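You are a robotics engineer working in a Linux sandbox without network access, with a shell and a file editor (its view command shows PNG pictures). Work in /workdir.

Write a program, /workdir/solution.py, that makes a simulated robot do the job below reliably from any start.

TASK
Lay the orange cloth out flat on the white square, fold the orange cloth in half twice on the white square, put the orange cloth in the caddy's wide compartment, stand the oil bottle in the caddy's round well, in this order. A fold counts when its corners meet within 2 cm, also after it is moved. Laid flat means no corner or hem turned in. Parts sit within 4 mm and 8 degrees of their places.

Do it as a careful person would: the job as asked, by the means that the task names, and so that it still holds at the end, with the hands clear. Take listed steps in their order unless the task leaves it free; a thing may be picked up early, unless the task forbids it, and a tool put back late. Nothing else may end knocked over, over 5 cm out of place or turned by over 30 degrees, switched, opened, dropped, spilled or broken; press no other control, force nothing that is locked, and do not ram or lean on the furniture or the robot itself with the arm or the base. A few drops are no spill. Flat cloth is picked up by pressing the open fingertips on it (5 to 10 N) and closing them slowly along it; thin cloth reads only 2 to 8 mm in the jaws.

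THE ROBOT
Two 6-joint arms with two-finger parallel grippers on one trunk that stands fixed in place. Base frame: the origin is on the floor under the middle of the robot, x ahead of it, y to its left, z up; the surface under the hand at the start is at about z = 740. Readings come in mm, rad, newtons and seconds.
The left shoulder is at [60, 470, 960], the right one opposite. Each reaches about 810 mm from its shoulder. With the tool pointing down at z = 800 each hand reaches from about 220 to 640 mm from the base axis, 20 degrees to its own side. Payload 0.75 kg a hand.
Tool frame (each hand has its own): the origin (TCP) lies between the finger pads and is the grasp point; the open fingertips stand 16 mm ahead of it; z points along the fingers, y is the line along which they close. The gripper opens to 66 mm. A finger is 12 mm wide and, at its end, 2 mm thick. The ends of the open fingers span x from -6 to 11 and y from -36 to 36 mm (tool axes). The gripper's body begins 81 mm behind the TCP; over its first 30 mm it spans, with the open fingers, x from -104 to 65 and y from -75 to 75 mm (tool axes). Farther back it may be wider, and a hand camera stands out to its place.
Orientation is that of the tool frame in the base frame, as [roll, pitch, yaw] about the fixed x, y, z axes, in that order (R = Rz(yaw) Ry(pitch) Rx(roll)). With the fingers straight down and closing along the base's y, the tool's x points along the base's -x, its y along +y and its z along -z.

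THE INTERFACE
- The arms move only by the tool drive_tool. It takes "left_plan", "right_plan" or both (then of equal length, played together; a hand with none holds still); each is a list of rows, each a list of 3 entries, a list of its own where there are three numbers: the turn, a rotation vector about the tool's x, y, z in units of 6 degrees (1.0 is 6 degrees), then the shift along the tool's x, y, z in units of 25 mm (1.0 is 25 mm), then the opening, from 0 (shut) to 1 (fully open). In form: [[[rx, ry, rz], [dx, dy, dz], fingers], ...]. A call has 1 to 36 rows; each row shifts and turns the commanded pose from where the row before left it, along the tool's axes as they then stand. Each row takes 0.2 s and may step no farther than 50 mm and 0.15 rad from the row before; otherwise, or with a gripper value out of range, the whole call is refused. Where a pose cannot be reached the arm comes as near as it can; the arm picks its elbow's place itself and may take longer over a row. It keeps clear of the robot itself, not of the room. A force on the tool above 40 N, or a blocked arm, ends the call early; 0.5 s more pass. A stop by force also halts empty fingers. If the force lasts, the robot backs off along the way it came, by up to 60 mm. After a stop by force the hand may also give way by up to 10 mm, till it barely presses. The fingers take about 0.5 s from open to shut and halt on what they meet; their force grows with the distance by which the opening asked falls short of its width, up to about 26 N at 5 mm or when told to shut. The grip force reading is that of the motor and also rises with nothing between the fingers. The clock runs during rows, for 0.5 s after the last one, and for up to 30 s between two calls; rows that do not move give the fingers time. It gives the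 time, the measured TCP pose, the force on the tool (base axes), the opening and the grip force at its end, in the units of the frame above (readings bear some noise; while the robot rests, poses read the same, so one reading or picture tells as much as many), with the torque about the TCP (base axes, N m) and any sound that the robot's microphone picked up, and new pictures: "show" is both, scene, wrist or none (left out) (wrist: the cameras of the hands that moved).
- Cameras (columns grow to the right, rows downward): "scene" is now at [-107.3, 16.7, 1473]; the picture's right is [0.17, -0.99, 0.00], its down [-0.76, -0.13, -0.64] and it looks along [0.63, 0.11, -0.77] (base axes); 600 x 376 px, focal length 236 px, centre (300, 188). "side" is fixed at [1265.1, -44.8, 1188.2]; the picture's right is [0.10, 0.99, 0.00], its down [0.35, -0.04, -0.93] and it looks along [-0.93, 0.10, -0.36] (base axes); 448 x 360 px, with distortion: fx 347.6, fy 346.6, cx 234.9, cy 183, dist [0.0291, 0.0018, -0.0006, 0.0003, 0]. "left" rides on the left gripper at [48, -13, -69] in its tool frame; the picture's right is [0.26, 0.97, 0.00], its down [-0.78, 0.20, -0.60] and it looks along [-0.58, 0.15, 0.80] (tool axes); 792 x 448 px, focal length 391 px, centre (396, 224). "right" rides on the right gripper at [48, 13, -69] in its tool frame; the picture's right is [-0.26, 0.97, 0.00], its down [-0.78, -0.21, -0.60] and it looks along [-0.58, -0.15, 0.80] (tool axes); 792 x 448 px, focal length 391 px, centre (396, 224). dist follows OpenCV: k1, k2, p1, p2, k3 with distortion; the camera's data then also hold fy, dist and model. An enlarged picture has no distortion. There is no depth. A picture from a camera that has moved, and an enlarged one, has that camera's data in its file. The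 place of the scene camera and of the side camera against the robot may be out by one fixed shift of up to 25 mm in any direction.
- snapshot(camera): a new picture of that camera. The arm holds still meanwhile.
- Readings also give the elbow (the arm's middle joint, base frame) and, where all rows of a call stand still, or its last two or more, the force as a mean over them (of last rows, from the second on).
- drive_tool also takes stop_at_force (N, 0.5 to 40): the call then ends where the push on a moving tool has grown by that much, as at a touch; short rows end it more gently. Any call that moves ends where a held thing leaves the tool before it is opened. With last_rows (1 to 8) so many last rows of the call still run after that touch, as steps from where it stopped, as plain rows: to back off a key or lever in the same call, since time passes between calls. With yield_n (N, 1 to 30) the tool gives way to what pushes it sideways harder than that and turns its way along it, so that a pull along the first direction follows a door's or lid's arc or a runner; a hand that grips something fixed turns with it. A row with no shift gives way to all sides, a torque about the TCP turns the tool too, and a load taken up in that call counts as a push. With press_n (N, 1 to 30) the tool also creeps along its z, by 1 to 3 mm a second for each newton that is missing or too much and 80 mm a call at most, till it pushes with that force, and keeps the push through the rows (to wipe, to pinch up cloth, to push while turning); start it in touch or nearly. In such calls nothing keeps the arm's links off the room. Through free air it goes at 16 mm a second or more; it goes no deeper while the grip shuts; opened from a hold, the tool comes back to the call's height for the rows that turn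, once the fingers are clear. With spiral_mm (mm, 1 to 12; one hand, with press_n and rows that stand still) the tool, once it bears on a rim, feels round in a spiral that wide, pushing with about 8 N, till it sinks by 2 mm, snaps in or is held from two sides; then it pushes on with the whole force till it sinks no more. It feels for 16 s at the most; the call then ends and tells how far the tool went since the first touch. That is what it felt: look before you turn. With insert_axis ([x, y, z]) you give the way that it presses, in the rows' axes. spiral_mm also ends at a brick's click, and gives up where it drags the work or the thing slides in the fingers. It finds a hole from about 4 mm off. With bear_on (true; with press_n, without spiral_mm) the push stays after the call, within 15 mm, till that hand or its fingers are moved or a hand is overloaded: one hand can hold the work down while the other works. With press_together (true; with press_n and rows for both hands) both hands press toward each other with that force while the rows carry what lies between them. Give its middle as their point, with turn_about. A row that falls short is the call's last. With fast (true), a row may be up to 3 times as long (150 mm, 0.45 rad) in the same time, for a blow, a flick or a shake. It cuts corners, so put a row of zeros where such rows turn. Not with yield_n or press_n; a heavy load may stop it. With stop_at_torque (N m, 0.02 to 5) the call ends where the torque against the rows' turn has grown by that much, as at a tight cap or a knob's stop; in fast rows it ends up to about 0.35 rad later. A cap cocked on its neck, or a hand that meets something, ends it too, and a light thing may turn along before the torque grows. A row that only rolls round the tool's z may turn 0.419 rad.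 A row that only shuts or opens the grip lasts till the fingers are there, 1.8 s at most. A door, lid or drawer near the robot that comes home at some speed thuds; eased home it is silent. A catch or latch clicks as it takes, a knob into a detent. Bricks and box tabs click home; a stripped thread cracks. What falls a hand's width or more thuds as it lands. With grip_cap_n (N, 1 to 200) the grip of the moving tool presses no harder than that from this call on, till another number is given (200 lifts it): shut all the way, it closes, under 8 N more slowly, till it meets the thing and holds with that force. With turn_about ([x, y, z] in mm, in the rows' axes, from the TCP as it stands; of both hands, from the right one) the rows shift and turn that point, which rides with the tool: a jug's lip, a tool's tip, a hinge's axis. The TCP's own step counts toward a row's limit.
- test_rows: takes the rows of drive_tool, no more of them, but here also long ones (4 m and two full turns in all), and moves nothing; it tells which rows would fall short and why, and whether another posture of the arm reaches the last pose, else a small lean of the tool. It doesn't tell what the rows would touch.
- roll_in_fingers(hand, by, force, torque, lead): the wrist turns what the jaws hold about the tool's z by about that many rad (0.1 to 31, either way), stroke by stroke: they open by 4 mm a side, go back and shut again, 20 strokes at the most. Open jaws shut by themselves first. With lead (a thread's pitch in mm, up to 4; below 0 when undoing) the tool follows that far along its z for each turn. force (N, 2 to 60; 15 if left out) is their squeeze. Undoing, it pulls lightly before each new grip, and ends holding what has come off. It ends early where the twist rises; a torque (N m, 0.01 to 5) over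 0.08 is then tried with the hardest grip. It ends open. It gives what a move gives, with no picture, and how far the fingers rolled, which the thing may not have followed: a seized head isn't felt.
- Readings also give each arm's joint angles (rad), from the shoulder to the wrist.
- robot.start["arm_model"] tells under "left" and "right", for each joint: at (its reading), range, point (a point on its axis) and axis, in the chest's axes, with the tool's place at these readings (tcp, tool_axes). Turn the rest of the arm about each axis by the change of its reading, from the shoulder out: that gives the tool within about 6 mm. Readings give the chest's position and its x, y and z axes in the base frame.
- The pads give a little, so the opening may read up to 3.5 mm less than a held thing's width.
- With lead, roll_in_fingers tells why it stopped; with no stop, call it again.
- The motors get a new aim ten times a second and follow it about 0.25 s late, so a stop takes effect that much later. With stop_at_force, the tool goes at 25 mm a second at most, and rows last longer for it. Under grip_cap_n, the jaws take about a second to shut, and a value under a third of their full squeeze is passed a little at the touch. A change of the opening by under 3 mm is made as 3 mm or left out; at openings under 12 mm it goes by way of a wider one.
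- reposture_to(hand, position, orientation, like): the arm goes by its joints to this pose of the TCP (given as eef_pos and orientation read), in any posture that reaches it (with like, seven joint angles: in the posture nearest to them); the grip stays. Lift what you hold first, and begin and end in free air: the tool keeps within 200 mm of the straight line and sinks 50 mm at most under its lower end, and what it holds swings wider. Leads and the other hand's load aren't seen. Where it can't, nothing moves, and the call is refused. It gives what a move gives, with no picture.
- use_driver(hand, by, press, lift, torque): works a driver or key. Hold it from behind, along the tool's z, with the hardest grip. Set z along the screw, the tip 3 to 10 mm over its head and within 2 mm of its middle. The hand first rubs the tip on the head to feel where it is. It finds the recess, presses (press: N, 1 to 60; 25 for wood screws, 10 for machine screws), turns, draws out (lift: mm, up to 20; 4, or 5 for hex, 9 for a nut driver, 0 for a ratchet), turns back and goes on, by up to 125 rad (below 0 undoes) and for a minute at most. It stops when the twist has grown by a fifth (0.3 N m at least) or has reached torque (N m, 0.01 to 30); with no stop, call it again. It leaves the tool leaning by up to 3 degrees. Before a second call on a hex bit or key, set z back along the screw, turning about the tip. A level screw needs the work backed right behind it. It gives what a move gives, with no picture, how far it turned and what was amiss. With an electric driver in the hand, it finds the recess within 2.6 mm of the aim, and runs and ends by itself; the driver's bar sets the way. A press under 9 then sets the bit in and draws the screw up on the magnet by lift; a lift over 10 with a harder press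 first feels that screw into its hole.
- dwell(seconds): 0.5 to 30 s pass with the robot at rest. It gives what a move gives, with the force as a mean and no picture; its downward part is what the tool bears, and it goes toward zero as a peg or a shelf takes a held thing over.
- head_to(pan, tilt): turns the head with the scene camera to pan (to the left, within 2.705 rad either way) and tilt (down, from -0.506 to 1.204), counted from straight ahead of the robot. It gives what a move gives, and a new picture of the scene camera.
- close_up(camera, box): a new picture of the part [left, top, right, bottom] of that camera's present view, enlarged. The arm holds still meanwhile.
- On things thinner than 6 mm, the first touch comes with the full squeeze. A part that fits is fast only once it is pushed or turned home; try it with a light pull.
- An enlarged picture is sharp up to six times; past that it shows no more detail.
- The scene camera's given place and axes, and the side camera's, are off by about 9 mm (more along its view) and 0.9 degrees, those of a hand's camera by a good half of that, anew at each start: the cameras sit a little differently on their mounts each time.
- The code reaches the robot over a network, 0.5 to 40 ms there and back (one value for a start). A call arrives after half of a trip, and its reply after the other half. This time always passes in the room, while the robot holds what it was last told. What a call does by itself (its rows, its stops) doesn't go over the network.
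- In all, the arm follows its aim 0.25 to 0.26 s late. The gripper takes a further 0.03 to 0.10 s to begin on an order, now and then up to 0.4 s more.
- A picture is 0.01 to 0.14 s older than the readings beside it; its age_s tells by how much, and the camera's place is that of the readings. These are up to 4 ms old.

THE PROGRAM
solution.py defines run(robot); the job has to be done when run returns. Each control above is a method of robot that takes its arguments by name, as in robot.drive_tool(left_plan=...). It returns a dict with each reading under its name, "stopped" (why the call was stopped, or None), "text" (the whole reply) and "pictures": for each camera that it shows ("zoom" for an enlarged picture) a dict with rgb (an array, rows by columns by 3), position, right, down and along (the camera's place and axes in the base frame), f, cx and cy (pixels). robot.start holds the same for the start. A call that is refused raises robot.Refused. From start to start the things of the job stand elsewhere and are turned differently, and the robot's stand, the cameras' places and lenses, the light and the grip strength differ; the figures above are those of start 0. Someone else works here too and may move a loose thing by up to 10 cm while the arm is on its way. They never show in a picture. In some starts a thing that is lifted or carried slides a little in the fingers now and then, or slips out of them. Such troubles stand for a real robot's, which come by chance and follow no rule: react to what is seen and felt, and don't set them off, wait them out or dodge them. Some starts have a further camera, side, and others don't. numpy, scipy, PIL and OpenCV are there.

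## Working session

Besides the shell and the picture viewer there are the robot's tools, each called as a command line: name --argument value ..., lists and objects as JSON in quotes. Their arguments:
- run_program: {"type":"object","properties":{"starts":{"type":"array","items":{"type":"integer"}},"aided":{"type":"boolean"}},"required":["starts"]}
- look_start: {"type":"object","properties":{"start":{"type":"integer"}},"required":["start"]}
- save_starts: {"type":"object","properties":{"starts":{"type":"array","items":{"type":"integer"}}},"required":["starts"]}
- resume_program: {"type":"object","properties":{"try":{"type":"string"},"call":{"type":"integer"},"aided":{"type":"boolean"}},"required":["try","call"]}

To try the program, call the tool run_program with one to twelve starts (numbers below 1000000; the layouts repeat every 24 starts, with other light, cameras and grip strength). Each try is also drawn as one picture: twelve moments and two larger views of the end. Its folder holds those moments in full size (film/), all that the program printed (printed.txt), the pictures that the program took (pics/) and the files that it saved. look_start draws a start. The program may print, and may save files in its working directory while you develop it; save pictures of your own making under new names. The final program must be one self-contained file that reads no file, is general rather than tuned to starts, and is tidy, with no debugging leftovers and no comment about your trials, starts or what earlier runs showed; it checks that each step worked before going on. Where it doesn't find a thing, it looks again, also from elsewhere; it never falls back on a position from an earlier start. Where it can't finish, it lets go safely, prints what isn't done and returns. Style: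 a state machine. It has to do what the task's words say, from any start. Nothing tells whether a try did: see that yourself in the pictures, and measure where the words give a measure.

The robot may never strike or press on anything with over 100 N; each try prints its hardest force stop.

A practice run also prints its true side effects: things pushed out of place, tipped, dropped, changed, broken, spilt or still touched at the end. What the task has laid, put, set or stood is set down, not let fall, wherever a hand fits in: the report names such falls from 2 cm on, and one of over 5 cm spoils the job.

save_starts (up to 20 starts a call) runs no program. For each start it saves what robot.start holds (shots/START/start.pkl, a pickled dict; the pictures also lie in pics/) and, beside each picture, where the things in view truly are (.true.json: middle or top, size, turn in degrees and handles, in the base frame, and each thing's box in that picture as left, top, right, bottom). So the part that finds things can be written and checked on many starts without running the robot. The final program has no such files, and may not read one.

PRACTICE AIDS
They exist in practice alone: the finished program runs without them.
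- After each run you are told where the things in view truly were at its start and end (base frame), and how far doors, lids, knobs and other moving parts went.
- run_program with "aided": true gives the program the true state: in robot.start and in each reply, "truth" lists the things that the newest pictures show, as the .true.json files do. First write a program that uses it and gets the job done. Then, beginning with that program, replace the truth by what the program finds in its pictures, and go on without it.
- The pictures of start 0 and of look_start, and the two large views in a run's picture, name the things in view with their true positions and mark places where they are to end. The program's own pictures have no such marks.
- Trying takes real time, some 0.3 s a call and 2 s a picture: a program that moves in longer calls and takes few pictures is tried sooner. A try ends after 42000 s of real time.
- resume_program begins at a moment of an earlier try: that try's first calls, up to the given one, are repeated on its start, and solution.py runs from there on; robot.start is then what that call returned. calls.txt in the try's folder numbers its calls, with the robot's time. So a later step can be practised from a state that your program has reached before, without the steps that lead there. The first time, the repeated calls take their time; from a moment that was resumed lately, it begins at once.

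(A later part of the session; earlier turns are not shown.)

```bash
cd /workdir; cat src/base.py; cat src/vision.py
```

```text
"""Lay a cloth flat, fold it twice, put it in a caddy and stand a bottle in the caddy's well.

Lengths are in mm and angles in rad, in the base frame. A pose is (tip, axes): the point between
the fingertips and the tool's axes as columns.
"""
import copy
import re

import cv2
import numpy as np
from scipy import ndimage, optimize
from scipy.spatial.transform import Rotation

HANDS = ("left", "right")
SIDE = {"left": 1.0, "right": -1.0}
SHOULDER = {hand: np.array([60.0, 470.0 * SIDE[hand], 960.0]) for hand in HANDS}
UPPER_ARM, FOREARM, WRIST_TO_TIP, TCP_TO_TIP = 305.9, 300.0, 216.0, 16.0
WRIST_REACH = 586.0
LOWEST_ELBOW = (302.0, 47.0)
FULL_OPEN = 66.0
FINGER_CORNERS = np.array([[8.3, -33.8, 0.0], [8.3, 33.8, 0.0]])
STAND_FRONT, STAND_TOP = 208.0, 833.0
UP = np.array([0.0, 0.0, 1.0])

TABLE = 740.0
TABLE_FRONT, TABLE_RIGHT = 300.0, 550.0  # from the middle of the white square
SQUARE = 380.0
CLOTH = 300.0


# ---------------------------------------------------------------- geometry

def norm(v):
    return float(np.linalg.norm(v))


def unit(v):
    return np.asarray(v, float) / (norm(v) + 1e-12)


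def heading(angle):
    return np.array([np.cos(angle), np.sin(angle)])


def bearing(v):
    return float(np.arctan2(v[1], v[0]))


def wrapped(angle, period=2 * np.pi):
    return (angle + period / 2) % period - period / 2


def cross2(a, b):
    return a[..., 0] * b[..., 1] - a[..., 1] * b[..., 0]


def turned(points, angle):
    c, s = np.cos(angle), np.sin(angle)
    return np.asarray(points, float) @ np.array([[c, s], [-s, c]])


def raised(points, z):
    points = np.asarray(points, float)[..., :2]
    return np.concatenate([points, np.full_like(points[..., :1], z)], -1)


def rectangle(middle, size, yaw=0.0):
    return middle[:2] + turned(np.array([[-0.5, -0.5], [0.5, -0.5], [0.5, 0.5], [-0.5, 0.5]]) * size, yaw)


def spin(vector):
    return cv2.Rodrigues(np.asarray(vector, float))[0]


def attitude(yaw=0.0, tilt=0.0):
    """Tool axes with the fingers down, leaning by tilt toward the heading yaw; the jaws close level."""
    return spin(UP * yaw) @ spin([0.0, -tilt, 0.0]) @ np.diag([-1.0, 1.0, -1.0])


# ---------------------------------------------------------------- the arms

def radial(hand, point):
    return bearing(np.asarray(point)[:2] - SHOULDER[hand][:2])


def extension(hand, tip, axes):
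    """How far the arm is stretched; low poses count for more, since the elbow stays above the shoulder."""
    wrist = tip - WRIST_TO_TIP * axes[:, 2] - SHOULDER[hand]
    from_elbow = np.hypot(max(norm(wrist[:2]) - LOWEST_ELBOW[0], 0.0), min(wrist[2] - LOWEST_ELBOW[1], 0.0))
    return max(norm(wrist), WRIST_REACH + from_elbow - (FOREARM - 8.0))


def joint_lines(hand, tip, axes):
    """A point on each joint's axis, and the axis, with the elbow up."""
    shoulder, wrist = SHOULDER[hand], tip - WRIST_TO_TIP * axes[:, 2]
    along, length = unit(wrist - shoulder), norm(wrist - shoulder)
    across = unit(np.cross(UP, along))
    foot = (UPPER_ARM ** 2 - FOREARM ** 2 + length ** 2) / (2 * length)
    elbow = shoulder + foot * along + np.sqrt(max(UPPER_ARM ** 2 - foot ** 2, 0.0)) * np.cross(along, across)
    forearm = unit(wrist - elbow)
    return ([shoulder, shoulder, elbow, wrist, wrist, wrist],
            [UP, across, across, forearm, unit(np.cross(forearm, axes[:, 2])), axes[:, 2]])


def wrist_bend(hand, tip, axes):
    """How far the tool is bent down from the forearm's line; at zero the wrist locks."""
    _, lines = joint_lines(hand, tip, axes)
    return float(np.arctan2(np.cross(lines[3], axes[:, 2]) @ lines[1], lines[3] @ axes[:, 2]))


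def displaced(lines, offsets, tip, axes):
    """The pose after each joint has turned by its offset."""
    for point, axis, angle in list(zip(*lines, offsets))[::-1]:
        turn = spin(axis * angle)
        tip, axes = point + turn @ (tip - point), turn @ axes
    return tip, axes


def within_reach(hand, tip, axes):
    """The axes, leant away from the shoulder or toward it just as far as the arm needs."""
    across = raised(heading(radial(hand, tip) + np.pi / 2), 0.0)
    for _ in range(180):
        if extension(hand, tip, axes) <= WRIST_REACH:
            break
        axes = spin(-0.01 * across) @ axes
    for _ in range(90):
        back = spin(0.01 * across) @ axes
        if wrist_bend(hand, tip, axes) >= 0.3 or extension(hand, tip, back) > WRIST_REACH:
            break
        axes = back
    return axes


def level_attitude(hand, tip, yaw, most_tilt=0.8):
    """The most upright (yaw, tilt) with level jaws, as near to yaw as the arm reaches; or None."""
    outward = radial(hand, tip)
    wanted = wrapped(yaw - outward, np.pi)
    for share in np.linspace(1.0, 0.0, 11):
        swing = wanted * share
        for tilt in np.arange(0.0, most_tilt + 0.01, 0.02):
            if extension(hand, tip, attitude(outward + swing, tilt)) <= WRIST_REACH - 3:
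                if abs(np.sin(swing)) * np.sin(tilt) < 0.3:
                    return outward + swing, tilt
                break
    return None


class Arms:
    """Drives both hands to true poses, allowing for the offsets of the joints."""

    def __init__(self, robot):
        self.robot = robot
        self.last = robot.start
        self.offsets = {hand: np.zeros(6) for hand in HANDS}
        self.sent = {hand: self.reading(hand) for hand in HANDS}
        self.opening = {hand: self.width(hand) if self.width(hand) > 12 else 0.0 for hand in HANDS}

    def reading(self, hand):
        axes = Rotation.from_euler("xyz", self.last[hand + "_orientation"]).as_matrix()
        return np.array(self.last[hand + "_eef_pos"]) + TCP_TO_TIP * axes[:, 2], axes

    def corrected(self, hand, pose, sign=1.0):
        return displaced(joint_lines(hand, *pose), sign * self.offsets[hand], *pose)

    def pose(self, hand):
        return self.corrected(hand, self.reading(hand))

    def aim(self, hand):
        return self.corrected(hand, self.sent[hand])

    def force(self, hand):
        return np.array(self.last.get(hand + "_mean force", self.last[hand + "_contact_force"]))

    def width(self, hand):
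        return self.last[hand + "_grip_width"]

    def rows(self, hand, track, stride=1.0):
        rows = []
        tip, axes = self.sent[hand]
        for true_tip, true_axes, opening in track:
            new_tip, new_axes = self.corrected(hand, (true_tip, true_axes), -1.0)
            shift = axes.T @ (new_tip - TCP_TO_TIP * new_axes[:, 2] - tip + TCP_TO_TIP * axes[:, 2])
            turn = Rotation.from_matrix(axes.T @ new_axes).as_rotvec()
            shift = shift * min(1.0, 49.5 * stride / (norm(shift) + 1e-9)) * (norm(shift) > 0.02)
            turn = turn * min(1.0, 0.148 * stride / (norm(turn) + 1e-9)) * (norm(turn) > 1e-4)
            rows.append([(np.degrees(turn) / 6).tolist(), (shift / 25).tolist(),
                         float(np.clip(opening / FULL_OPEN, 0, 1))])
            new_axes = axes @ spin(turn)
            tip, axes = tip + axes @ shift + TCP_TO_TIP * (new_axes[:, 2] - axes[:, 2]), new_axes
        return rows, (tip, axes)

    def play(self, tracks, **options):
        """Plays a (tip, axes, opening) for each row and hand. False if a force or the arm's reach cut it short."""
        stride = 3.0 if options.get("fast") else 1.0
        first = 0
        while first < len(next(iter(tracks.values()))):
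            plans = {hand: self.rows(hand, track[first:first + 36], stride) for hand, track in tracks.items()}
            self.last = self.robot.drive_tool(**{hand + "_plan": plans[hand][0] for hand in plans}, **options)
            cut = bool(self.last["stopped"]) or "out of reach" in self.last["text"]
            for hand, (rows, end) in plans.items():
                self.sent[hand] = self.reading(hand) if cut else end
                self.opening[hand] = rows[-1][2] * FULL_OPEN
            # Thin cloth that settles in the jaws reads like a slip; whether it is gone is checked by the caller.
            slip = re.search(r"row (\d+).*left the tool", self.last["stopped"] or "")
            if cut and not slip:
                return False
            first += int(slip.group(1)) if slip else 36
        return True

    def move(self, paths, speed=220.0, **options):
        """Moves hands together through equally many waypoints (tip, axes, opening); None keeps a value."""
        now = {hand: (*self.aim(hand), self.opening[hand]) for hand in paths}
        tracks = {hand: [] for hand in paths}
        turn_step = 0.4 if options.get("fast") else 0.135
        for points in zip(*paths.values()):
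            goals, turns, count = {}, {}, 1.0
            for hand, point in zip(paths, points):
                tip, axes, opening = (old if new is None else new
                                      for old, new in zip(now[hand], (*point, None, None)))
                goals[hand] = (tip, within_reach(hand, tip, axes), opening)
                turns[hand] = Rotation.from_matrix(now[hand][1].T @ goals[hand][1]).as_rotvec()
                count = max(count, norm(tip - now[hand][0]) / (0.2 * speed), norm(turns[hand]) / turn_step)
            for share in np.linspace(0, 1, int(np.ceil(count - 1e-6)) + 1)[1:]:
                for hand in paths:
                    tip = now[hand][0] + share * (goals[hand][0] - now[hand][0])
                    axes = within_reach(hand, tip, now[hand][1] @ spin(share * turns[hand]))
                    opening = goals[hand][2]
                    if opening > 12:
                        opening = max(12.0, now[hand][2] + share * (opening - now[hand][2]))
                    tracks[hand].append((tip, axes, opening))
            now = goals
        return self.play(tracks, **options)

    def rest(self, hands, rows=1, **options):
        return self.play({hand: [(*self.aim(hand), self.opening[hand])] * rows for hand in hands}, **options)


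# ---------------------------------------------------------------- pictures

class View:
    """A picture with the place and axes of its camera."""

    def __init__(self, picture):
        self.rgb = np.asarray(picture["rgb"], np.float32)
        self.position = np.array(picture["position"], float)
        u, _, vt = np.linalg.svd(np.column_stack([picture[k] for k in ("right", "down", "along")]))
        self.axes = u @ vt
        self.f = float(picture["f"])
        self.centre = np.array([picture["cx"], picture["cy"]], float) - 0.5
        self.size = np.array(self.rgb.shape[1::-1])

    def placed(self, position, axes):
        other = copy.copy(self)
        other.position, other.axes = position, axes
        return other

    def project(self, points):
        local = (np.asarray(points, float) - self.position) @ self.axes
        return self.centre + self.f * local[..., :2] / np.maximum(local[..., 2:], 1.0)

    def rays(self, pixels):
        flat = (np.asarray(pixels, float) - self.centre) / self.f
        return np.concatenate([flat, np.ones_like(flat[..., :1])], -1) @ self.axes.T

    def on_plane(self, pixels, z):
        rays = self.rays(pixels)
        return self.position[:2] + rays[..., :2] * (z - self.position[2]) / np.minimum(rays[..., 2:], -1e-3)

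    def inside(self, pixels, margin=0):
        return np.all((pixels >= margin) & (pixels <= self.size - 1 - margin), -1)

    def clear_of_stand(self, pixels):
        return self.on_plane(pixels, STAND_TOP)[..., 0] > STAND_FRONT

    def region(self, corners):
        """The pixels that a flat convex outline covers."""
        corners = np.asarray(corners, float)
        rim = np.concatenate([np.linspace(a, b, 20) for a, b in zip(corners, np.roll(corners, -1, 0))])
        rim = rim[(rim - self.position) @ self.axes[:, 2] > 20]
        mask = np.zeros(self.rgb.shape[:2], np.uint8)
        if len(rim) > 2:
            cv2.fillConvexPoly(mask, cv2.convexHull(np.round(self.project(rim)).astype(np.int32)), 1)
        return mask > 0


def sample(image, pixels):
    pixels = np.asarray(pixels, float)
    return ndimage.map_coordinates(image, [pixels[..., 1], pixels[..., 0]], order=1, mode="nearest")


def warmth(rgb):
    return (rgb[..., 0] - rgb[..., 2]) / (rgb[..., 0] + rgb[..., 2] + 6.0)


def square_rim(view, middle, slack=90.0, z=TABLE):
    """Pixels on the border between the white square and the wood."""
    rgb = cv2.GaussianBlur(view.rgb, (0, 0), 1.0)
    warm, blue = warmth(rgb), rgb[..., 2]
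    core = view.region(raised(rectangle(middle, SQUARE - 120), z))
    if core.sum() < 200:
        return np.zeros((0, 2))
    level = np.percentile(blue[core], 85)
    white = np.median(warm[core & (blue > 0.8 * level)])
    around = view.region(raised(rectangle(middle, SQUARE + 250), z)) & (warm > white + 0.05) & (blue > 0.3 * level)
    if around.sum() < 200:
        return np.zeros((0, 2))
    wood = np.median(warm[around])
    pale = (warm < (white + wood) / 2) & (blue > 0.45 * level)
    labels, count = ndimage.label(cv2.morphologyEx(pale.astype(np.uint8), cv2.MORPH_OPEN, np.ones((5, 5))))
    mask = labels == 1 + np.argmax(np.bincount(labels[core], minlength=count + 2)[1:])
    outlines, _ = cv2.findContours(mask.astype(np.uint8), cv2.RETR_EXTERNAL, cv2.CHAIN_APPROX_NONE)
    if not outlines:
        return np.zeros((0, 2))
    pixels = max(outlines, key=len)[::4, 0].astype(float)
    near_rim = np.abs(np.abs(view.on_plane(pixels, z) - middle[:2]).max(1) - SQUARE / 2) < slack
    pixels = pixels[view.inside(pixels, 8) & near_rim & view.clear_of_stand(pixels)]
    soft = cv2.GaussianBlur(mask.astype(np.float32), (0, 0), 3.0)
    outward = -np.stack([sample(np.gradient(soft, axis=a), pixels) for a in (1, 0)], -1)
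    outward /= np.linalg.norm(outward, axis=1, keepdims=True) + 1e-9
    steps = np.linspace(-4, 4, 33)
    profile = sample(blue, pixels[:, None] + steps[:, None] * outward[:, None])
    share = (profile - profile[:, -1:]) / np.maximum(profile[:, :1] - profile[:, -1:], 1.0)
    edge = pixels + outward * (np.clip(share, 0, 1).mean(1, keepdims=True) - 0.5) * 8.25
    beyond = sample(warm, pixels + 6 * outward)
    good = (np.abs(beyond - wood) < 0.6 * (wood - white)) & (profile[:, -1] > 0.3 * profile[:, 0])
    return edge[good & (profile[:, -1] < 0.92 * profile[:, 0])]


def rim_misfit(view, pixels, middle, yaw, z=TABLE):
    """How many pixels each rim point lies off the nearest side of the square."""
    local = turned(view.on_plane(pixels, z) - middle[:2], -yaw)
    side = np.argmax(np.stack([-local[:, 1], local[:, 0], local[:, 1], -local[:, 0]]), 0)
    corners = raised(rectangle(middle, SQUARE, yaw), z) - view.position
    normals = np.cross(corners, np.roll(corners, -1, 0))
    normals /= np.linalg.norm((normals @ view.axes)[:, :2], axis=1, keepdims=True)
    return view.f * np.sum(view.rays(pixels) * normals[side], 1)


def rough_square(view):
    """The middle of the square from its far and side edges (the robot may hide the near one), or None."""
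    step = 5.0
    grid = np.stack(np.meshgrid(np.arange(150, 950, step), np.arange(-500, 500, step), indexing="ij"), -1)
    pixels = view.project(raised(grid, TABLE))
    blue = np.log(sample(view.rgb[..., 2], pixels) + 10)
    half, contrasts = SQUARE / 2 / step, []
    for size, outward in (((4, 56), (1, 0)), ((56, 4), (0, 1)), ((56, 4), (0, -1))):
        band = ndimage.uniform_filter(blue, size, mode="nearest")
        inner, outer = (ndimage.shift(band, -np.multiply(outward, half + d), order=0, mode="nearest") for d in (-3, 3))
        contrasts.append(np.minimum(inner - outer, 0.8))
    score = np.min(contrasts, 0) + 0.2 * np.mean(contrasts, 0)
    best = np.unravel_index(np.argmax(score), score.shape)
    return grid[best] if np.min(contrasts, 0)[best] > 0.06 else None


def finger_corners(views):
    """The pixels of the open fingertips' top corners, from what stays dark in all of a hand's pictures."""
    grey = np.max([view.rgb.mean(2) for view in views], 0)
    rows, columns = np.indices(grey.shape)
    corners = []
    for expected in views[0].project(FINGER_CORNERS):
        window = np.hypot(columns - expected[0], rows - expected[1]) < 85
        dark = window & (grey < 0.45 * np.percentile(grey[window], 80))
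        labels, count = ndimage.label(cv2.morphologyEx(dark.astype(np.uint8), cv2.MORPH_OPEN, np.ones((3, 3))))
        if not count:
            return None
        pixels = np.argwhere(labels == 1 + np.argmax(np.bincount(labels.ravel())[1:]))[:, ::-1]
        height = pixels @ unit((0.5 * np.sign(views[0].centre[0] - expected[0]), -1))
        corners.append(pixels[height > height.max() - 1.5].mean(0))
        if norm(corners[-1] - expected) > 75:
            return None
    return np.array(corners)


def robust_fit(misfit, spread, start=None, scales=(20.0, 3.0, 0.7)):
    """Least squares that shrugs off stray points; spread is how far each unknown is expected to stray."""
    x = np.zeros(len(spread)) if start is None else start
    for scale in scales:
        def residuals(x):
            off = misfit(x)
            return np.concatenate([np.sign(off) * scale * np.sqrt(np.log1p((off / scale) ** 2)), x / spread])
        x = optimize.least_squares(residuals, x, x_scale=spread, method="lm", max_nfev=25 * len(x), ftol=1e-4).x
    return x


class Eyes:
    """Takes pictures and gives them the true places of their cameras."""

    CAMERA_SPREAD = np.array([12.0, 12.0, 16.0, 0.015, 0.015, 0.015])
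    ARM_SPREAD = np.array([0.02, 0.008, 0.008, 0.06, 0.03, 0.05, 5.0, 5.0, 5.0, 0.01, 0.01, 0.01])

    def __init__(self, robot, arms):
        self.robot, self.arms = robot, arms
        self.whole = None
        self.mount = {hand: np.zeros(6) for hand in HANDS}

    def turn_head(self, pan, tilt):
        self.arms.last = self.robot.head_to(pan=pan, tilt=tilt)
        self.whole = View(self.arms.last["pictures"]["scene"])

    def scene(self, points):
        """A close-up of the scene camera that takes in these points."""
        pixels = self.whole.project(points)
        low = np.clip(np.floor(pixels.min(0)), 0, self.whole.size - 20)
        high = np.clip(np.ceil(pixels.max(0)), low + 20, self.whole.size)
        reply = self.robot.close_up(camera="scene", box=[int(v) for v in (*low, *high)])
        return View(reply["pictures"]["zoom"]).placed(self.whole.position, self.whole.axes)

    def raw_wrist(self, hand):
        """The hand's picture of the last call, with the camera's place in the tool frame and the read pose."""
        view = View(self.arms.last["pictures"][hand])
        tip, axes = self.arms.reading(hand)
        local = view.placed(axes.T @ (view.position - tip), axes.T @ view.axes)
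        return local, (tip, axes), joint_lines(hand, tip, axes)

    @staticmethod
    def mounted(local, mount):
        return local.placed(local.position + mount[:3], spin(mount[3:]) @ local.axes)

    def true_wrist(self, shot, errors):
        local, pose, lines = shot
        local = self.mounted(local, errors[6:])
        tip, axes = displaced(lines, errors[:6], *pose)
        return local.placed(tip + axes @ local.position, axes @ local.axes)

    def wrist(self, hand):
        return self.true_wrist(self.raw_wrist(hand), np.concatenate([self.arms.offsets[hand], self.mount[hand]]))

    def calibrate(self, middle, scene, shots):
        """Fits the square's place, the joints' offsets and the cameras' mounts to the square's rim.

        Gives the square's middle and yaw, or None if the pictures don't agree.
        """
        fingers = {hand: finger_corners([shot[0] for shot in shots[hand]]) for hand in HANDS}
        spread = np.concatenate([[100.0, 100.0, 0.1], self.CAMERA_SPREAD, self.ARM_SPREAD, self.ARM_SPREAD])

        def unpack(x):
            errors = dict(zip(HANDS, (x[9:21], x[21:33])))
            views = [scene.placed(scene.position + x[3:6], spin(x[6:9]) @ scene.axes)]
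            views += [self.true_wrist(shot, errors[hand]) for hand in HANDS for shot in shots[hand]]
            return middle + x[:2], x[2], errors, views

        def misfit(x):
            centre, yaw, errors, views = unpack(x)
            parts = [rim_misfit(view, rim, centre, yaw) * (2.0 if view is views[0] else 0.4)
                     for view, rim in zip(views, rims)]
            for hand in HANDS:
                if fingers[hand] is not None:
                    seen = self.mounted(shots[hand][0][0], errors[hand][6:]).project(FINGER_CORNERS)
                    parts.append(np.repeat((seen - fingers[hand]).ravel() * 0.15, 16))
            return np.concatenate(parts)

        x = np.zeros(len(spread))
        for slack, scales in ((90.0, (20.0, 3.0)), (25.0, (3.0, 0.7))):
            centre, _, _, views = unpack(x)
            rims = [square_rim(view, centre, slack) for view in views]
            x = robust_fit(misfit, spread, x, scales)
        centre, yaw, errors, views = unpack(x)
        fits = [len(rim) > 40 and np.median(np.abs(rim_misfit(view, rim, centre, yaw))) < 2.0
                for view, rim in zip(views, rims)]
        good = [sum(fits[1:1 + len(shots["left"])]), sum(fits[1 + len(shots["left"]):])]
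        if not fits[0] or min(good) < 3:
            return None
        self.whole = self.whole.placed(views[0].position, views[0].axes)
        for hand in HANDS:
            self.arms.offsets[hand], self.mount[hand] = errors[hand][:6], errors[hand][6:]
        return centre, yaw
```

```bash
cd /workdir; cat src/cloth.py; cat src/job.py
```

```text
# ---------------------------------------------------------------- the cloth's outline

class Outline:
    """The cloth's silhouette on the table, counter-clockwise in steps of 2 mm, with its tips."""

    STEP = 2.0

    def __init__(self, points):
        if np.sum(cross2(points, np.roll(points, -1, 0))) < 0:
            points = points[::-1]
        closed = np.vstack([points, points[:1]])
        run = np.concatenate([[0], np.cumsum(np.linalg.norm(np.diff(closed, axis=0), axis=1))])
        marks = np.arange(0, run[-1], self.STEP)
        self.points = np.column_stack([np.interp(marks, run, closed[:, k]) for k in (0, 1)])
        self.contour = self.points.astype(np.float32)
        moments = cv2.moments(self.contour)
        self.area = moments["m00"]
        self.middle = np.array([moments["m10"], moments["m01"]]) / max(self.area, 1.0)
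        self.tips = self.find_tips()

    def depth(self, point):
        """How far inside the outline a point lies."""
        return cv2.pointPolygonTest(self.contour, (float(point[0]), float(point[1])), True)

    def edge_from(self, index, way):
        """A point on the edge that leaves this place, the edge's direction and how far it runs straight."""
        ahead = self.points[(index + way * np.arange(min(170, len(self.points) // 2))) % len(self.points)]
        run = 10
        while run < len(ahead) - 1:
            chord = unit(ahead[run + 1] - ahead[2])
            if np.abs(cross2(ahead[2:run + 1] - ahead[2], chord)).max() > 2.5 + 0.02 * run:
                break
            run += 1
        part = ahead[3:int(np.clip(0.7 * run, 10, 25))]
        direction = np.linalg.svd(part - part.mean(0))[2][0]
        return part.mean(0), direction * np.sign(direction @ (part[-1] - part[0])), run * self.STEP

    def find_tips(self):
        if len(self.points) < 60:
            return []
        before, after = self.points - np.roll(self.points, 8, 0), np.roll(self.points, -8, 0) - self.points
        bend = np.arctan2(cross2(before, after), np.sum(before * after, 1))
        bend = ndimage.gaussian_filter1d(bend, 1.0, mode="wrap")
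        tips = []
        for index in np.flatnonzero((bend == ndimage.maximum_filter1d(bend, 13, mode="wrap")) & (bend > 0.4)):
            (p, a, run_a), (q, b, run_b) = self.edge_from(index, 1), self.edge_from(index, -1)
            angle = np.arctan2(cross2(a, b), a @ b) % (2 * np.pi)
            place = self.points[index]
            if 0.3 < angle < 2.6:
                meeting = p + a * cross2(q - p, b) / cross2(a, b)
                place = place + (meeting - place) * min(1.0, 4.0 / (norm(meeting - place) + 1e-9))
                tips.append(Tip(place, turned(a, angle / 2), angle, (run_a, run_b), norm(meeting - self.points[index])))
        return tips

    def farthest(self, scores):
        """The tip at the point with the highest score, or a blunt stand-in for one."""
        place = self.points[np.argmax(scores)]
        near = [tip for tip in self.tips if norm(tip.place - place) < 14]
        return max(near, key=lambda tip: tip.cornerness) if near else Tip(place, unit(self.middle - place), 2.4, (0, 0), 10.0)

    def four_tips(self):
        """The tips in the corners of the enclosing rectangle, counter-clockwise."""
        corners = cv2.boxPoints(cv2.minAreaRect(self.contour))
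        yaw = bearing(corners[1] - corners[0])
        return [self.farthest(self.points @ heading(yaw + (k + 0.5) * np.pi / 2)) for k in range(4)]

    def box(self):
        """The corners of the rectangle that fits the outline's four sides, counter-clockwise."""
        corners = cv2.boxPoints(cv2.minAreaRect(self.contour)).astype(float)
        yaw = wrapped(bearing(corners[1] - corners[0]), np.pi / 2)
        local = turned(self.points, -yaw)
        low, high = local.min(0), local.max(0)
        for axis in (0, 1):
            low[axis] = np.median(local[local[:, axis] < low[axis] + 10, axis])
            high[axis] = np.median(local[local[:, axis] > high[axis] - 10, axis])
        return rectangle(turned((low + high) / 2, yaw), high - low, yaw)


class Tip:
    """A convex bend of the outline."""

    def __init__(self, place, inward, angle, runs, bluntness):
        self.place, self.inward, self.angle, self.runs = place, inward, angle, runs
        # Where a fold crosses a hem the outline is obtuse, so a sharper tip is likely one of the cloth's corners.
        self.cornerness = float(np.interp(np.degrees(angle), [20, 45, 80, 96, 110], [0.5, 0.75, 1.0, 1.0, 0.05])
                                * np.interp(min(runs), [20, 45], [0.6, 1.0])
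                                * np.interp(bluntness * np.sin(angle / 2), [3, 10], [1.0, 0.5]))


def orange_outline(view, square, z=TABLE + 1.5, left_limit=SQUARE / 2 + 28):
    """The largest orange patch on the table to the right of the caddy, or None."""
    rgb = cv2.GaussianBlur(view.rgb, (0, 0), 0.7)
    pixels = np.stack(np.indices(rgb.shape[:2])[::-1], -1)
    offset = view.on_plane(pixels, z) - square
    table = (offset[..., 0] > -TABLE_FRONT - 12) & (offset[..., 0] < 380) & (offset[..., 1] > -TABLE_RIGHT - 5) & (offset[..., 1] < left_limit)
    logs = np.log(rgb + 6)
    red, yellow, light = logs[..., 0] - logs[..., 1], logs[..., 0] - logs[..., 2], logs[..., 0]
    from_square = np.abs(offset).max(-1) - SQUARE / 2
    bare = table & (from_square > 10) & view.clear_of_stand(pixels)
    if bare.sum() < 500:
        return None
    bare &= np.abs(yellow - np.percentile(yellow[bare], 35)) < 0.12
    red, yellow, light = (value - np.median(value[bare]) for value in (red, yellow, light))
    orange = np.maximum(red / 0.075, yellow / 0.26)
    core = table & (orange > 1.3) & (light > -0.3)
    if core.sum() < 100:
        return None
    shadow = np.interp(-light, [0.15, 0.5, 1.0], [0.0, 1.8, 4.0])
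    level = np.median(orange[core])
    mask = table & (orange > np.where(from_square < -2, 0.12 * level - 0.3 + 0.5 * shadow, min(1.0, 0.38 * level) + shadow))
    mask = cv2.morphologyEx(mask.astype(np.uint8), cv2.MORPH_CLOSE, np.ones((3, 3)))
    labels, count = ndimage.label(cv2.morphologyEx(mask, cv2.MORPH_OPEN, np.ones((2, 2)), anchor=(0, 0)))
    if not count:
        return None
    patch = labels == 1 + np.argmax(np.bincount(labels[core], minlength=count + 1)[1:])
    patch = (ndimage.binary_dilation(patch, iterations=2) & (mask > 0)).astype(np.uint8)
    patch = cv2.morphologyEx(patch, cv2.MORPH_CLOSE, cv2.getStructuringElement(cv2.MORPH_ELLIPSE, (13, 13)))
    contour = max(cv2.findContours(patch, cv2.RETR_EXTERNAL, cv2.CHAIN_APPROX_NONE)[0], key=len)
    points = view.on_plane(ndimage.gaussian_filter1d(contour[:, 0].astype(float), 1.0, axis=0, mode="wrap"), z)
    if len(points) < 60:
        return None
    outline = Outline(points)
    return outline if outline.area > 0.08 * CLOTH ** 2 else None


# ---------------------------------------------------------------- handling cloth

class Pinch:
    """Where a hand is to pinch: the outer finger's spot, the way from it to the inner finger, and the opening."""

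    def __init__(self, hand, outer, inward, opening=44.0, floor=TABLE):
        self.hand, self.opening, self.floor = hand, opening, floor
        self.middle = outer + unit(inward) * opening / 2
        self.shift, self.roll, self.press = 1.0, 0.0, 5.0
        outward = heading(radial(hand, self.middle))
        utmost = self.middle + outward * (12.0 + max(0.0, outward @ unit(inward)) * opening / 2)
        self.stance = level_attitude(hand, raised(utmost, floor), bearing(inward) + np.pi / 2)
        if self.middle[0] < 245.0 + 0.1 * abs(self.middle[1] - SHOULDER[hand][1]) - 30:
            self.stance = None
        if self.stance:
            self.yaw, self.tilt = self.stance
            self.axes = attitude(self.yaw, self.tilt)
            self.line = self.axes[:2, 1] * np.sign(self.axes[:2, 1] @ inward)
            self.askew = float(np.arccos(np.clip(self.line @ unit(inward), -1, 1)))

    @classmethod
    def at_tip(cls, hand, tip, inset=5.0, opening=44.0):
        """Across a tip, along its middle line."""
        return cls(hand, tip.place + inset * tip.inward, tip.inward, opening)

    def touch(self):
        """The tool's tip when the fingers touch down."""
        pad = min(9.0, 2.5 + 20 * self.tilt)
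        return raised(self.middle - pad * self.axes[:2, 0], self.floor + 0.5 + 9.0 * np.sin(self.tilt))

    def hold(self):
        """The spot where the cloth leaves the shut jaws."""
        return self.middle + self.line * self.opening / 2


class Handler:
    """The hands' moves with the cloth."""

    def __init__(self, arms):
        self.arms = arms

    def touch_down(self, spots, press):
        """From just above, brings each tip to its spot and aims so much deeper. Gives the aims."""
        arms = self.arms
        aims = {}
        for hand, spot in spots.items():
            lag = np.clip(arms.aim(hand)[0] - arms.pose(hand)[0], -12, 12)
            aims[hand] = spot + lag - press[hand] * arms.aim(hand)[1][2, 2] ** 2 * UP
        arms.move({hand: [(aims[hand],)] for hand in aims}, speed=45)
        return aims

    def pinch(self, pinches, rows=6):
        """Presses the open fingertips on the cloth and shuts them. True if every hand then holds some."""
        arms = self.arms
        touch = {p.hand: p.touch() for p in pinches}
        axes = {p.hand: spin(p.roll * np.cross(UP, raised(p.line, 0))) @ p.axes for p in pinches}
        arms.move({p.hand: [(touch[p.hand] + 100 * UP, axes[p.hand], p.opening), (touch[p.hand] + 12 * UP,)] for p in pinches})
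        down = self.touch_down(touch, {p.hand: p.press for p in pinches})
        self.note('down', touch, True)
        arms.play({p.hand: [(down[p.hand] + raised(p.line, 0) * p.shift * (p.opening - width) / 2, axes[p.hand], width)
                            for width in (*np.linspace(p.opening, 13.0, rows + 1)[1:], 0.0, 0.0)] for p in pinches})
        self.note('shut', touch, True)
        return self.holding(touch)

    def holding(self, hands):
        return all(self.arms.width(hand) > 0.25 for hand in hands)

    def release(self, hands, opening=34.0):
        arms = self.arms
        arms.move({hand: [(None, None, opening), (None,), (arms.aim(hand)[0] + 50 * UP,)] for hand in hands}, speed=120)

    @staticmethod
    def trail(length, travel, slack=20.0):
        """(distance, height) of a hand that lays hanging cloth down: level at first, so that its end trails."""
        return [(0.0, length + slack), (travel - length + 15 + slack, length - 25 - slack), (travel - 25, 18.0), (travel, 6.0)]

    def lay_kite(self, start, end):
        """Hangs the cloth from the right hand and draws it out on the table."""
        tip, _ = self.arms.aim("right")
        path = [(tip + 100 * UP,), (raised((tip[:2] + start) / 2, TABLE + 380), attitude())]
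        self.arms.move({"right": path + [(raised(start, TABLE + 445), attitude())]})
        self.arms.move({"right": [(raised(start + gone * unit(end - start), TABLE + height), attitude())
                                  for gone, height in self.trail(392.0, norm(end - start), 32.0)]}, speed=200)

    def spread(self, start, span, length):
        """Lifts the cloth by both hands and stretches it along y, over start."""
        arms = self.arms
        tips = {hand: arms.pose(hand)[0][:2] for hand in HANDS}
        middle, line = (tips["left"] + tips["right"]) / 2, tips["left"] - tips["right"]
        slack = max(min(norm(line), span) - 25.0, min(norm(line), 200.0))
        paths = {}
        for hand in HANDS:
            yaw = wrapped(bearing(arms.aim(hand)[1][:2, 1]) - np.pi / 2)
            paths[hand] = [(raised(middle + SIDE[hand] * slack / 2 * unit(line), TABLE + 50),)]
            for share, width in ((0.33, slack), (0.66, slack), (1.0, slack), (1.0, span)):
                across = heading(bearing(line) + share * wrapped(np.pi / 2 - bearing(line)))
                place = middle + share * (start - middle) + SIDE[hand] * width / 2 * across
                paths[hand].append((raised(place, TABLE + 50 + min(1.0, 1.3 * share) * (length - 15)),
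                                    attitude((1 - share) * yaw)))
        arms.move(paths)

    def lay_sheet(self, start, end, span, length):
        way = unit(end - start)
        self.arms.move({hand: [(raised(start + gone * way + [0, SIDE[hand] * span / 2], TABLE + height), attitude())
                               for gone, height in self.trail(length, norm(end - start))]
                        for hand in HANDS}, speed=200)


# ---------------------------------------------------------------- the job

class Job:
    def __init__(self, robot):
        self.robot = robot
        self.arms = Arms(robot)
        self.eyes = Eyes(robot, self.arms)
        self.handler = Handler(self.arms)
        self.square, self.square_yaw = None, 0.0
        self.cloth = None
        self.just_held = []
        self.random = np.random.default_rng(0)

    # ------------------------------------------------------------ moving about and looking

    def park(self, hands=HANDS, wide=True):
        """Lifts the hands and takes them to the sides, out of the scene camera's way."""
        paths = {}
        for hand in hands:
            tip, axes = self.arms.aim(hand)
            place = np.array([340.0, 470.0 * SIDE[hand], 1010.0])
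            if not wide:
                place = np.array([np.clip(tip[0], 330.0, 520.0), self.square[1] + 235.0 * SIDE[hand], 900.0])
                place[1] = SIDE[hand] * max(SIDE[hand] * place[1], 190.0)
            if norm(tip - place) > 30:
                paths[hand] = [(raised(tip, max(tip[2], 860.0)), axes), (place, attitude(), 44.0)]
        if paths:
            self.arms.move(paths, speed=240)

    def calibrate(self):
        self.park()
        self.eyes.turn_head(0.0, 0.85)
        middle = rough_square(self.eyes.scene(raised(rectangle(np.array([520.0, 20.0]), (680, 800)), TABLE)))
        if middle is None:
            return False
        scene = self.eyes.scene(raised(rectangle(middle, SQUARE + 130), TABLE))
        shots = {hand: [] for hand in HANDS}
        for around, distance, height in ((1.6, 370, 260), (2.4, 270, 330), (1.4, 250, 280), (1.8, 220, 180)):
            paths = {}
            for hand in HANDS:
                tip = raised(middle + distance * heading(SIDE[hand] * around), TABLE + height)
                tip[0] = np.clip(tip[0], 290.0, 560.0)
                toward = middle - tip[:2]
                paths[hand] = [(tip, attitude(bearing(toward), np.arctan2(norm(toward), height) - 0.42), FULL_OPEN)]
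            self.arms.move(paths, speed=240)
            self.arms.rest(HANDS, show="wrist")
            for hand in HANDS:
                shots[hand].append(self.eyes.raw_wrist(hand))
        result = self.eyes.calibrate(middle, scene, shots)
        if result:
            self.square, self.square_yaw = result
        return bool(result)

    def see_cloth(self):
        zone = rectangle(self.square + [0, -170], (680, 820))
        outline = orange_outline(self.eyes.scene(raised(zone, TABLE)), self.square)
        if outline is not None:
            low, high = outline.points.min(0), outline.points.max(0)
            zone = rectangle((low + high) / 2, np.maximum(high - low + 70, (200, 460)))
            self.view = self.eyes.scene(raised(zone, TABLE))
            outline = orange_outline(self.view, self.square) or outline
        self.cloth = outline
        return outline

    def on_table(self, pinch):
        offset = pinch.middle - self.square
        return bool(pinch.stance) and offset[0] > 18 - TABLE_FRONT and offset[1] > 18 - TABLE_RIGHT

    def lay_lane(self, away):
        """Where the middle between the hands starts and ends when they lay the open cloth down."""
        x, y = self.square
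        if away:
            end = np.clip(x + 150, 630.0, 715.0)
            return np.array([max(end - 400, 260.0, x - TABLE_FRONT + 20), y]), np.array([end, y])
        end = max(np.clip(x - 150, 270.0, 335.0), x - TABLE_FRONT + 45)
        return np.array([min(end + 400, 690.0), y]), np.array([end, y])

    # ------------------------------------------------------------ states that lay the cloth flat

    def survey(self):
        cloth = self.see_cloth()
        if cloth.area > 0.7 * CLOTH ** 2:
            return self.take_hem
        return self.take_tip

    def take_tip(self):
        """The right hand takes the likeliest corner and draws the cloth out by it."""
        self.park()
        cloth = self.see_cloth()
        choices = [((0.15 + tip.cornerness) * norm(tip.place - cloth.middle) * self.random.uniform(0.8, 1.0),
                    Pinch.at_tip("right", tip)) for tip in cloth.tips]
        choices.append((0.0, Pinch("right", cloth.middle, heading(np.pi / 2))))
        choices = [(value * (1 - 0.6 * pinch.tilt), pinch) for value, pinch in choices if self.on_table(pinch)]
        if not self.handler.pinch([max(choices, key=lambda choice: choice[0])[1]]):
            self.handler.release(["right"])
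            return self.take_tip
        start = np.array([max(335.0, self.square[0] - 225), min(self.square[1] + 160, 175.0)])
        self.handler.lay_kite(start, start + 540 * heading(-1.36))
        return self.take_tail

    def take_tail(self):
        """The left hand takes the hem near the far end; stretched between the hands, the cloth hangs as a triangle."""
        cloth = self.see_cloth()
        anchor = self.arms.pose("right")[0][:2]
        reaches = np.linalg.norm(cloth.points - anchor, axis=1)
        choices = []
        if self.handler.holding(["right"]) and reaches.max() > 320 and reaches.min() < 60:
            for way in (1, -1):
                before, spot, after = cloth.points[(np.argmax(reaches) + way * 42 + np.array([-8, 0, 8])) % len(reaches)]
                inward = turned(unit(after - before), np.pi / 2)
                pinch = Pinch("left", spot + 3 * inward, inward)
                if self.on_table(pinch):
                    choices.append((cloth.depth(spot + 45 * inward) - 30 * pinch.tilt + self.random.uniform(0, 15), pinch))
        if not choices:
            self.handler.release(["right"])
            return self.take_tip
        pinch = max(choices, key=lambda choice: choice[0])[1]
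        if not self.handler.pinch([pinch]):
            self.handler.release(["left"])
            self.park(["left"], wide=False)
            return self.take_tail
        span = norm(pinch.hold() - anchor)
        start = np.array([max(280.0, self.square[0] - 270), min(self.square[1] + 130, 175.0) - span / 2])
        self.handler.spread(start, span, 245.0)
        self.handler.lay_sheet(start, start + [340, 0], span, 240.0)
        self.handler.release(["left"])
        return self.take_apex

    def take_apex(self):
        """The triangle's apex is a neighbour of the held corner; by these two the cloth hangs open."""
        self.park(["left"], wide=False)
        cloth = self.see_cloth()
        anchor = self.arms.pose("right")[0][:2]
        apex = cloth.farthest(cloth.points @ heading(np.pi + 0.25))
        pinch = Pinch.at_tip("left", apex)
        if not (self.handler.holding(["right"]) and self.on_table(pinch) and 215 < norm(apex.place - anchor) < 320):
            self.handler.release(["right"])
            return self.take_tip
        if not self.handler.pinch([pinch]):
            self.handler.release(["left"])
            return self.take_apex
        return self.lay_open(norm(pinch.hold() - anchor), self.square[0] < 480)

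    def hem_choices(self):
        tips = self.cloth.four_tips()
        choices = []
        for pair in zip(tips, tips[1:] + tips[:1]):
            left, right = sorted(pair, key=lambda tip: -tip.place[1])
            line = left.place - right.place
            pinches = [Pinch.at_tip("left", left), Pinch.at_tip("right", right)]
            if all(map(self.on_table, pinches)) and 210 < norm(line) < 340 and unit(line)[1] > 0.3:
                again = sum(norm(tip.place - spot) < 70 for tip in pair for spot in self.just_held)
                value = sum(tip.cornerness for tip in pair) - 0.5 * again - 0.5 * sum(p.tilt for p in pinches)
                choices.append((value + unit(line)[1] + self.random.uniform(0, 0.3), left, right, pinches))
        return sorted(choices, key=lambda choice: -choice[0])

    def take_hem(self):
        """Both hands take two corners of the roughly spread cloth and lay it anew."""
        choices = self.hem_choices()
        if not choices:
            return self.take_tip
        _, left, right, pinches = choices[0]
        if not self.handler.pinch(pinches):
            self.handler.release(HANDS)
            self.park(wide=False)
            return self.survey
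        away = cross2(left.place - right.place, self.cloth.middle - right.place) > 0
        return self.lay_open(norm(pinches[0].hold() - pinches[1].hold()), away)

    def lay_open(self, span, away):
        start, end = self.lay_lane(away)
        self.handler.spread(start, span, 280.0)
        self.handler.lay_sheet(start, end, span, 275.0)
        self.just_held = [self.arms.pose(hand)[0][:2] for hand in HANDS]
        self.handler.release(HANDS)
        self.park(wide=False)
        return self.survey
```

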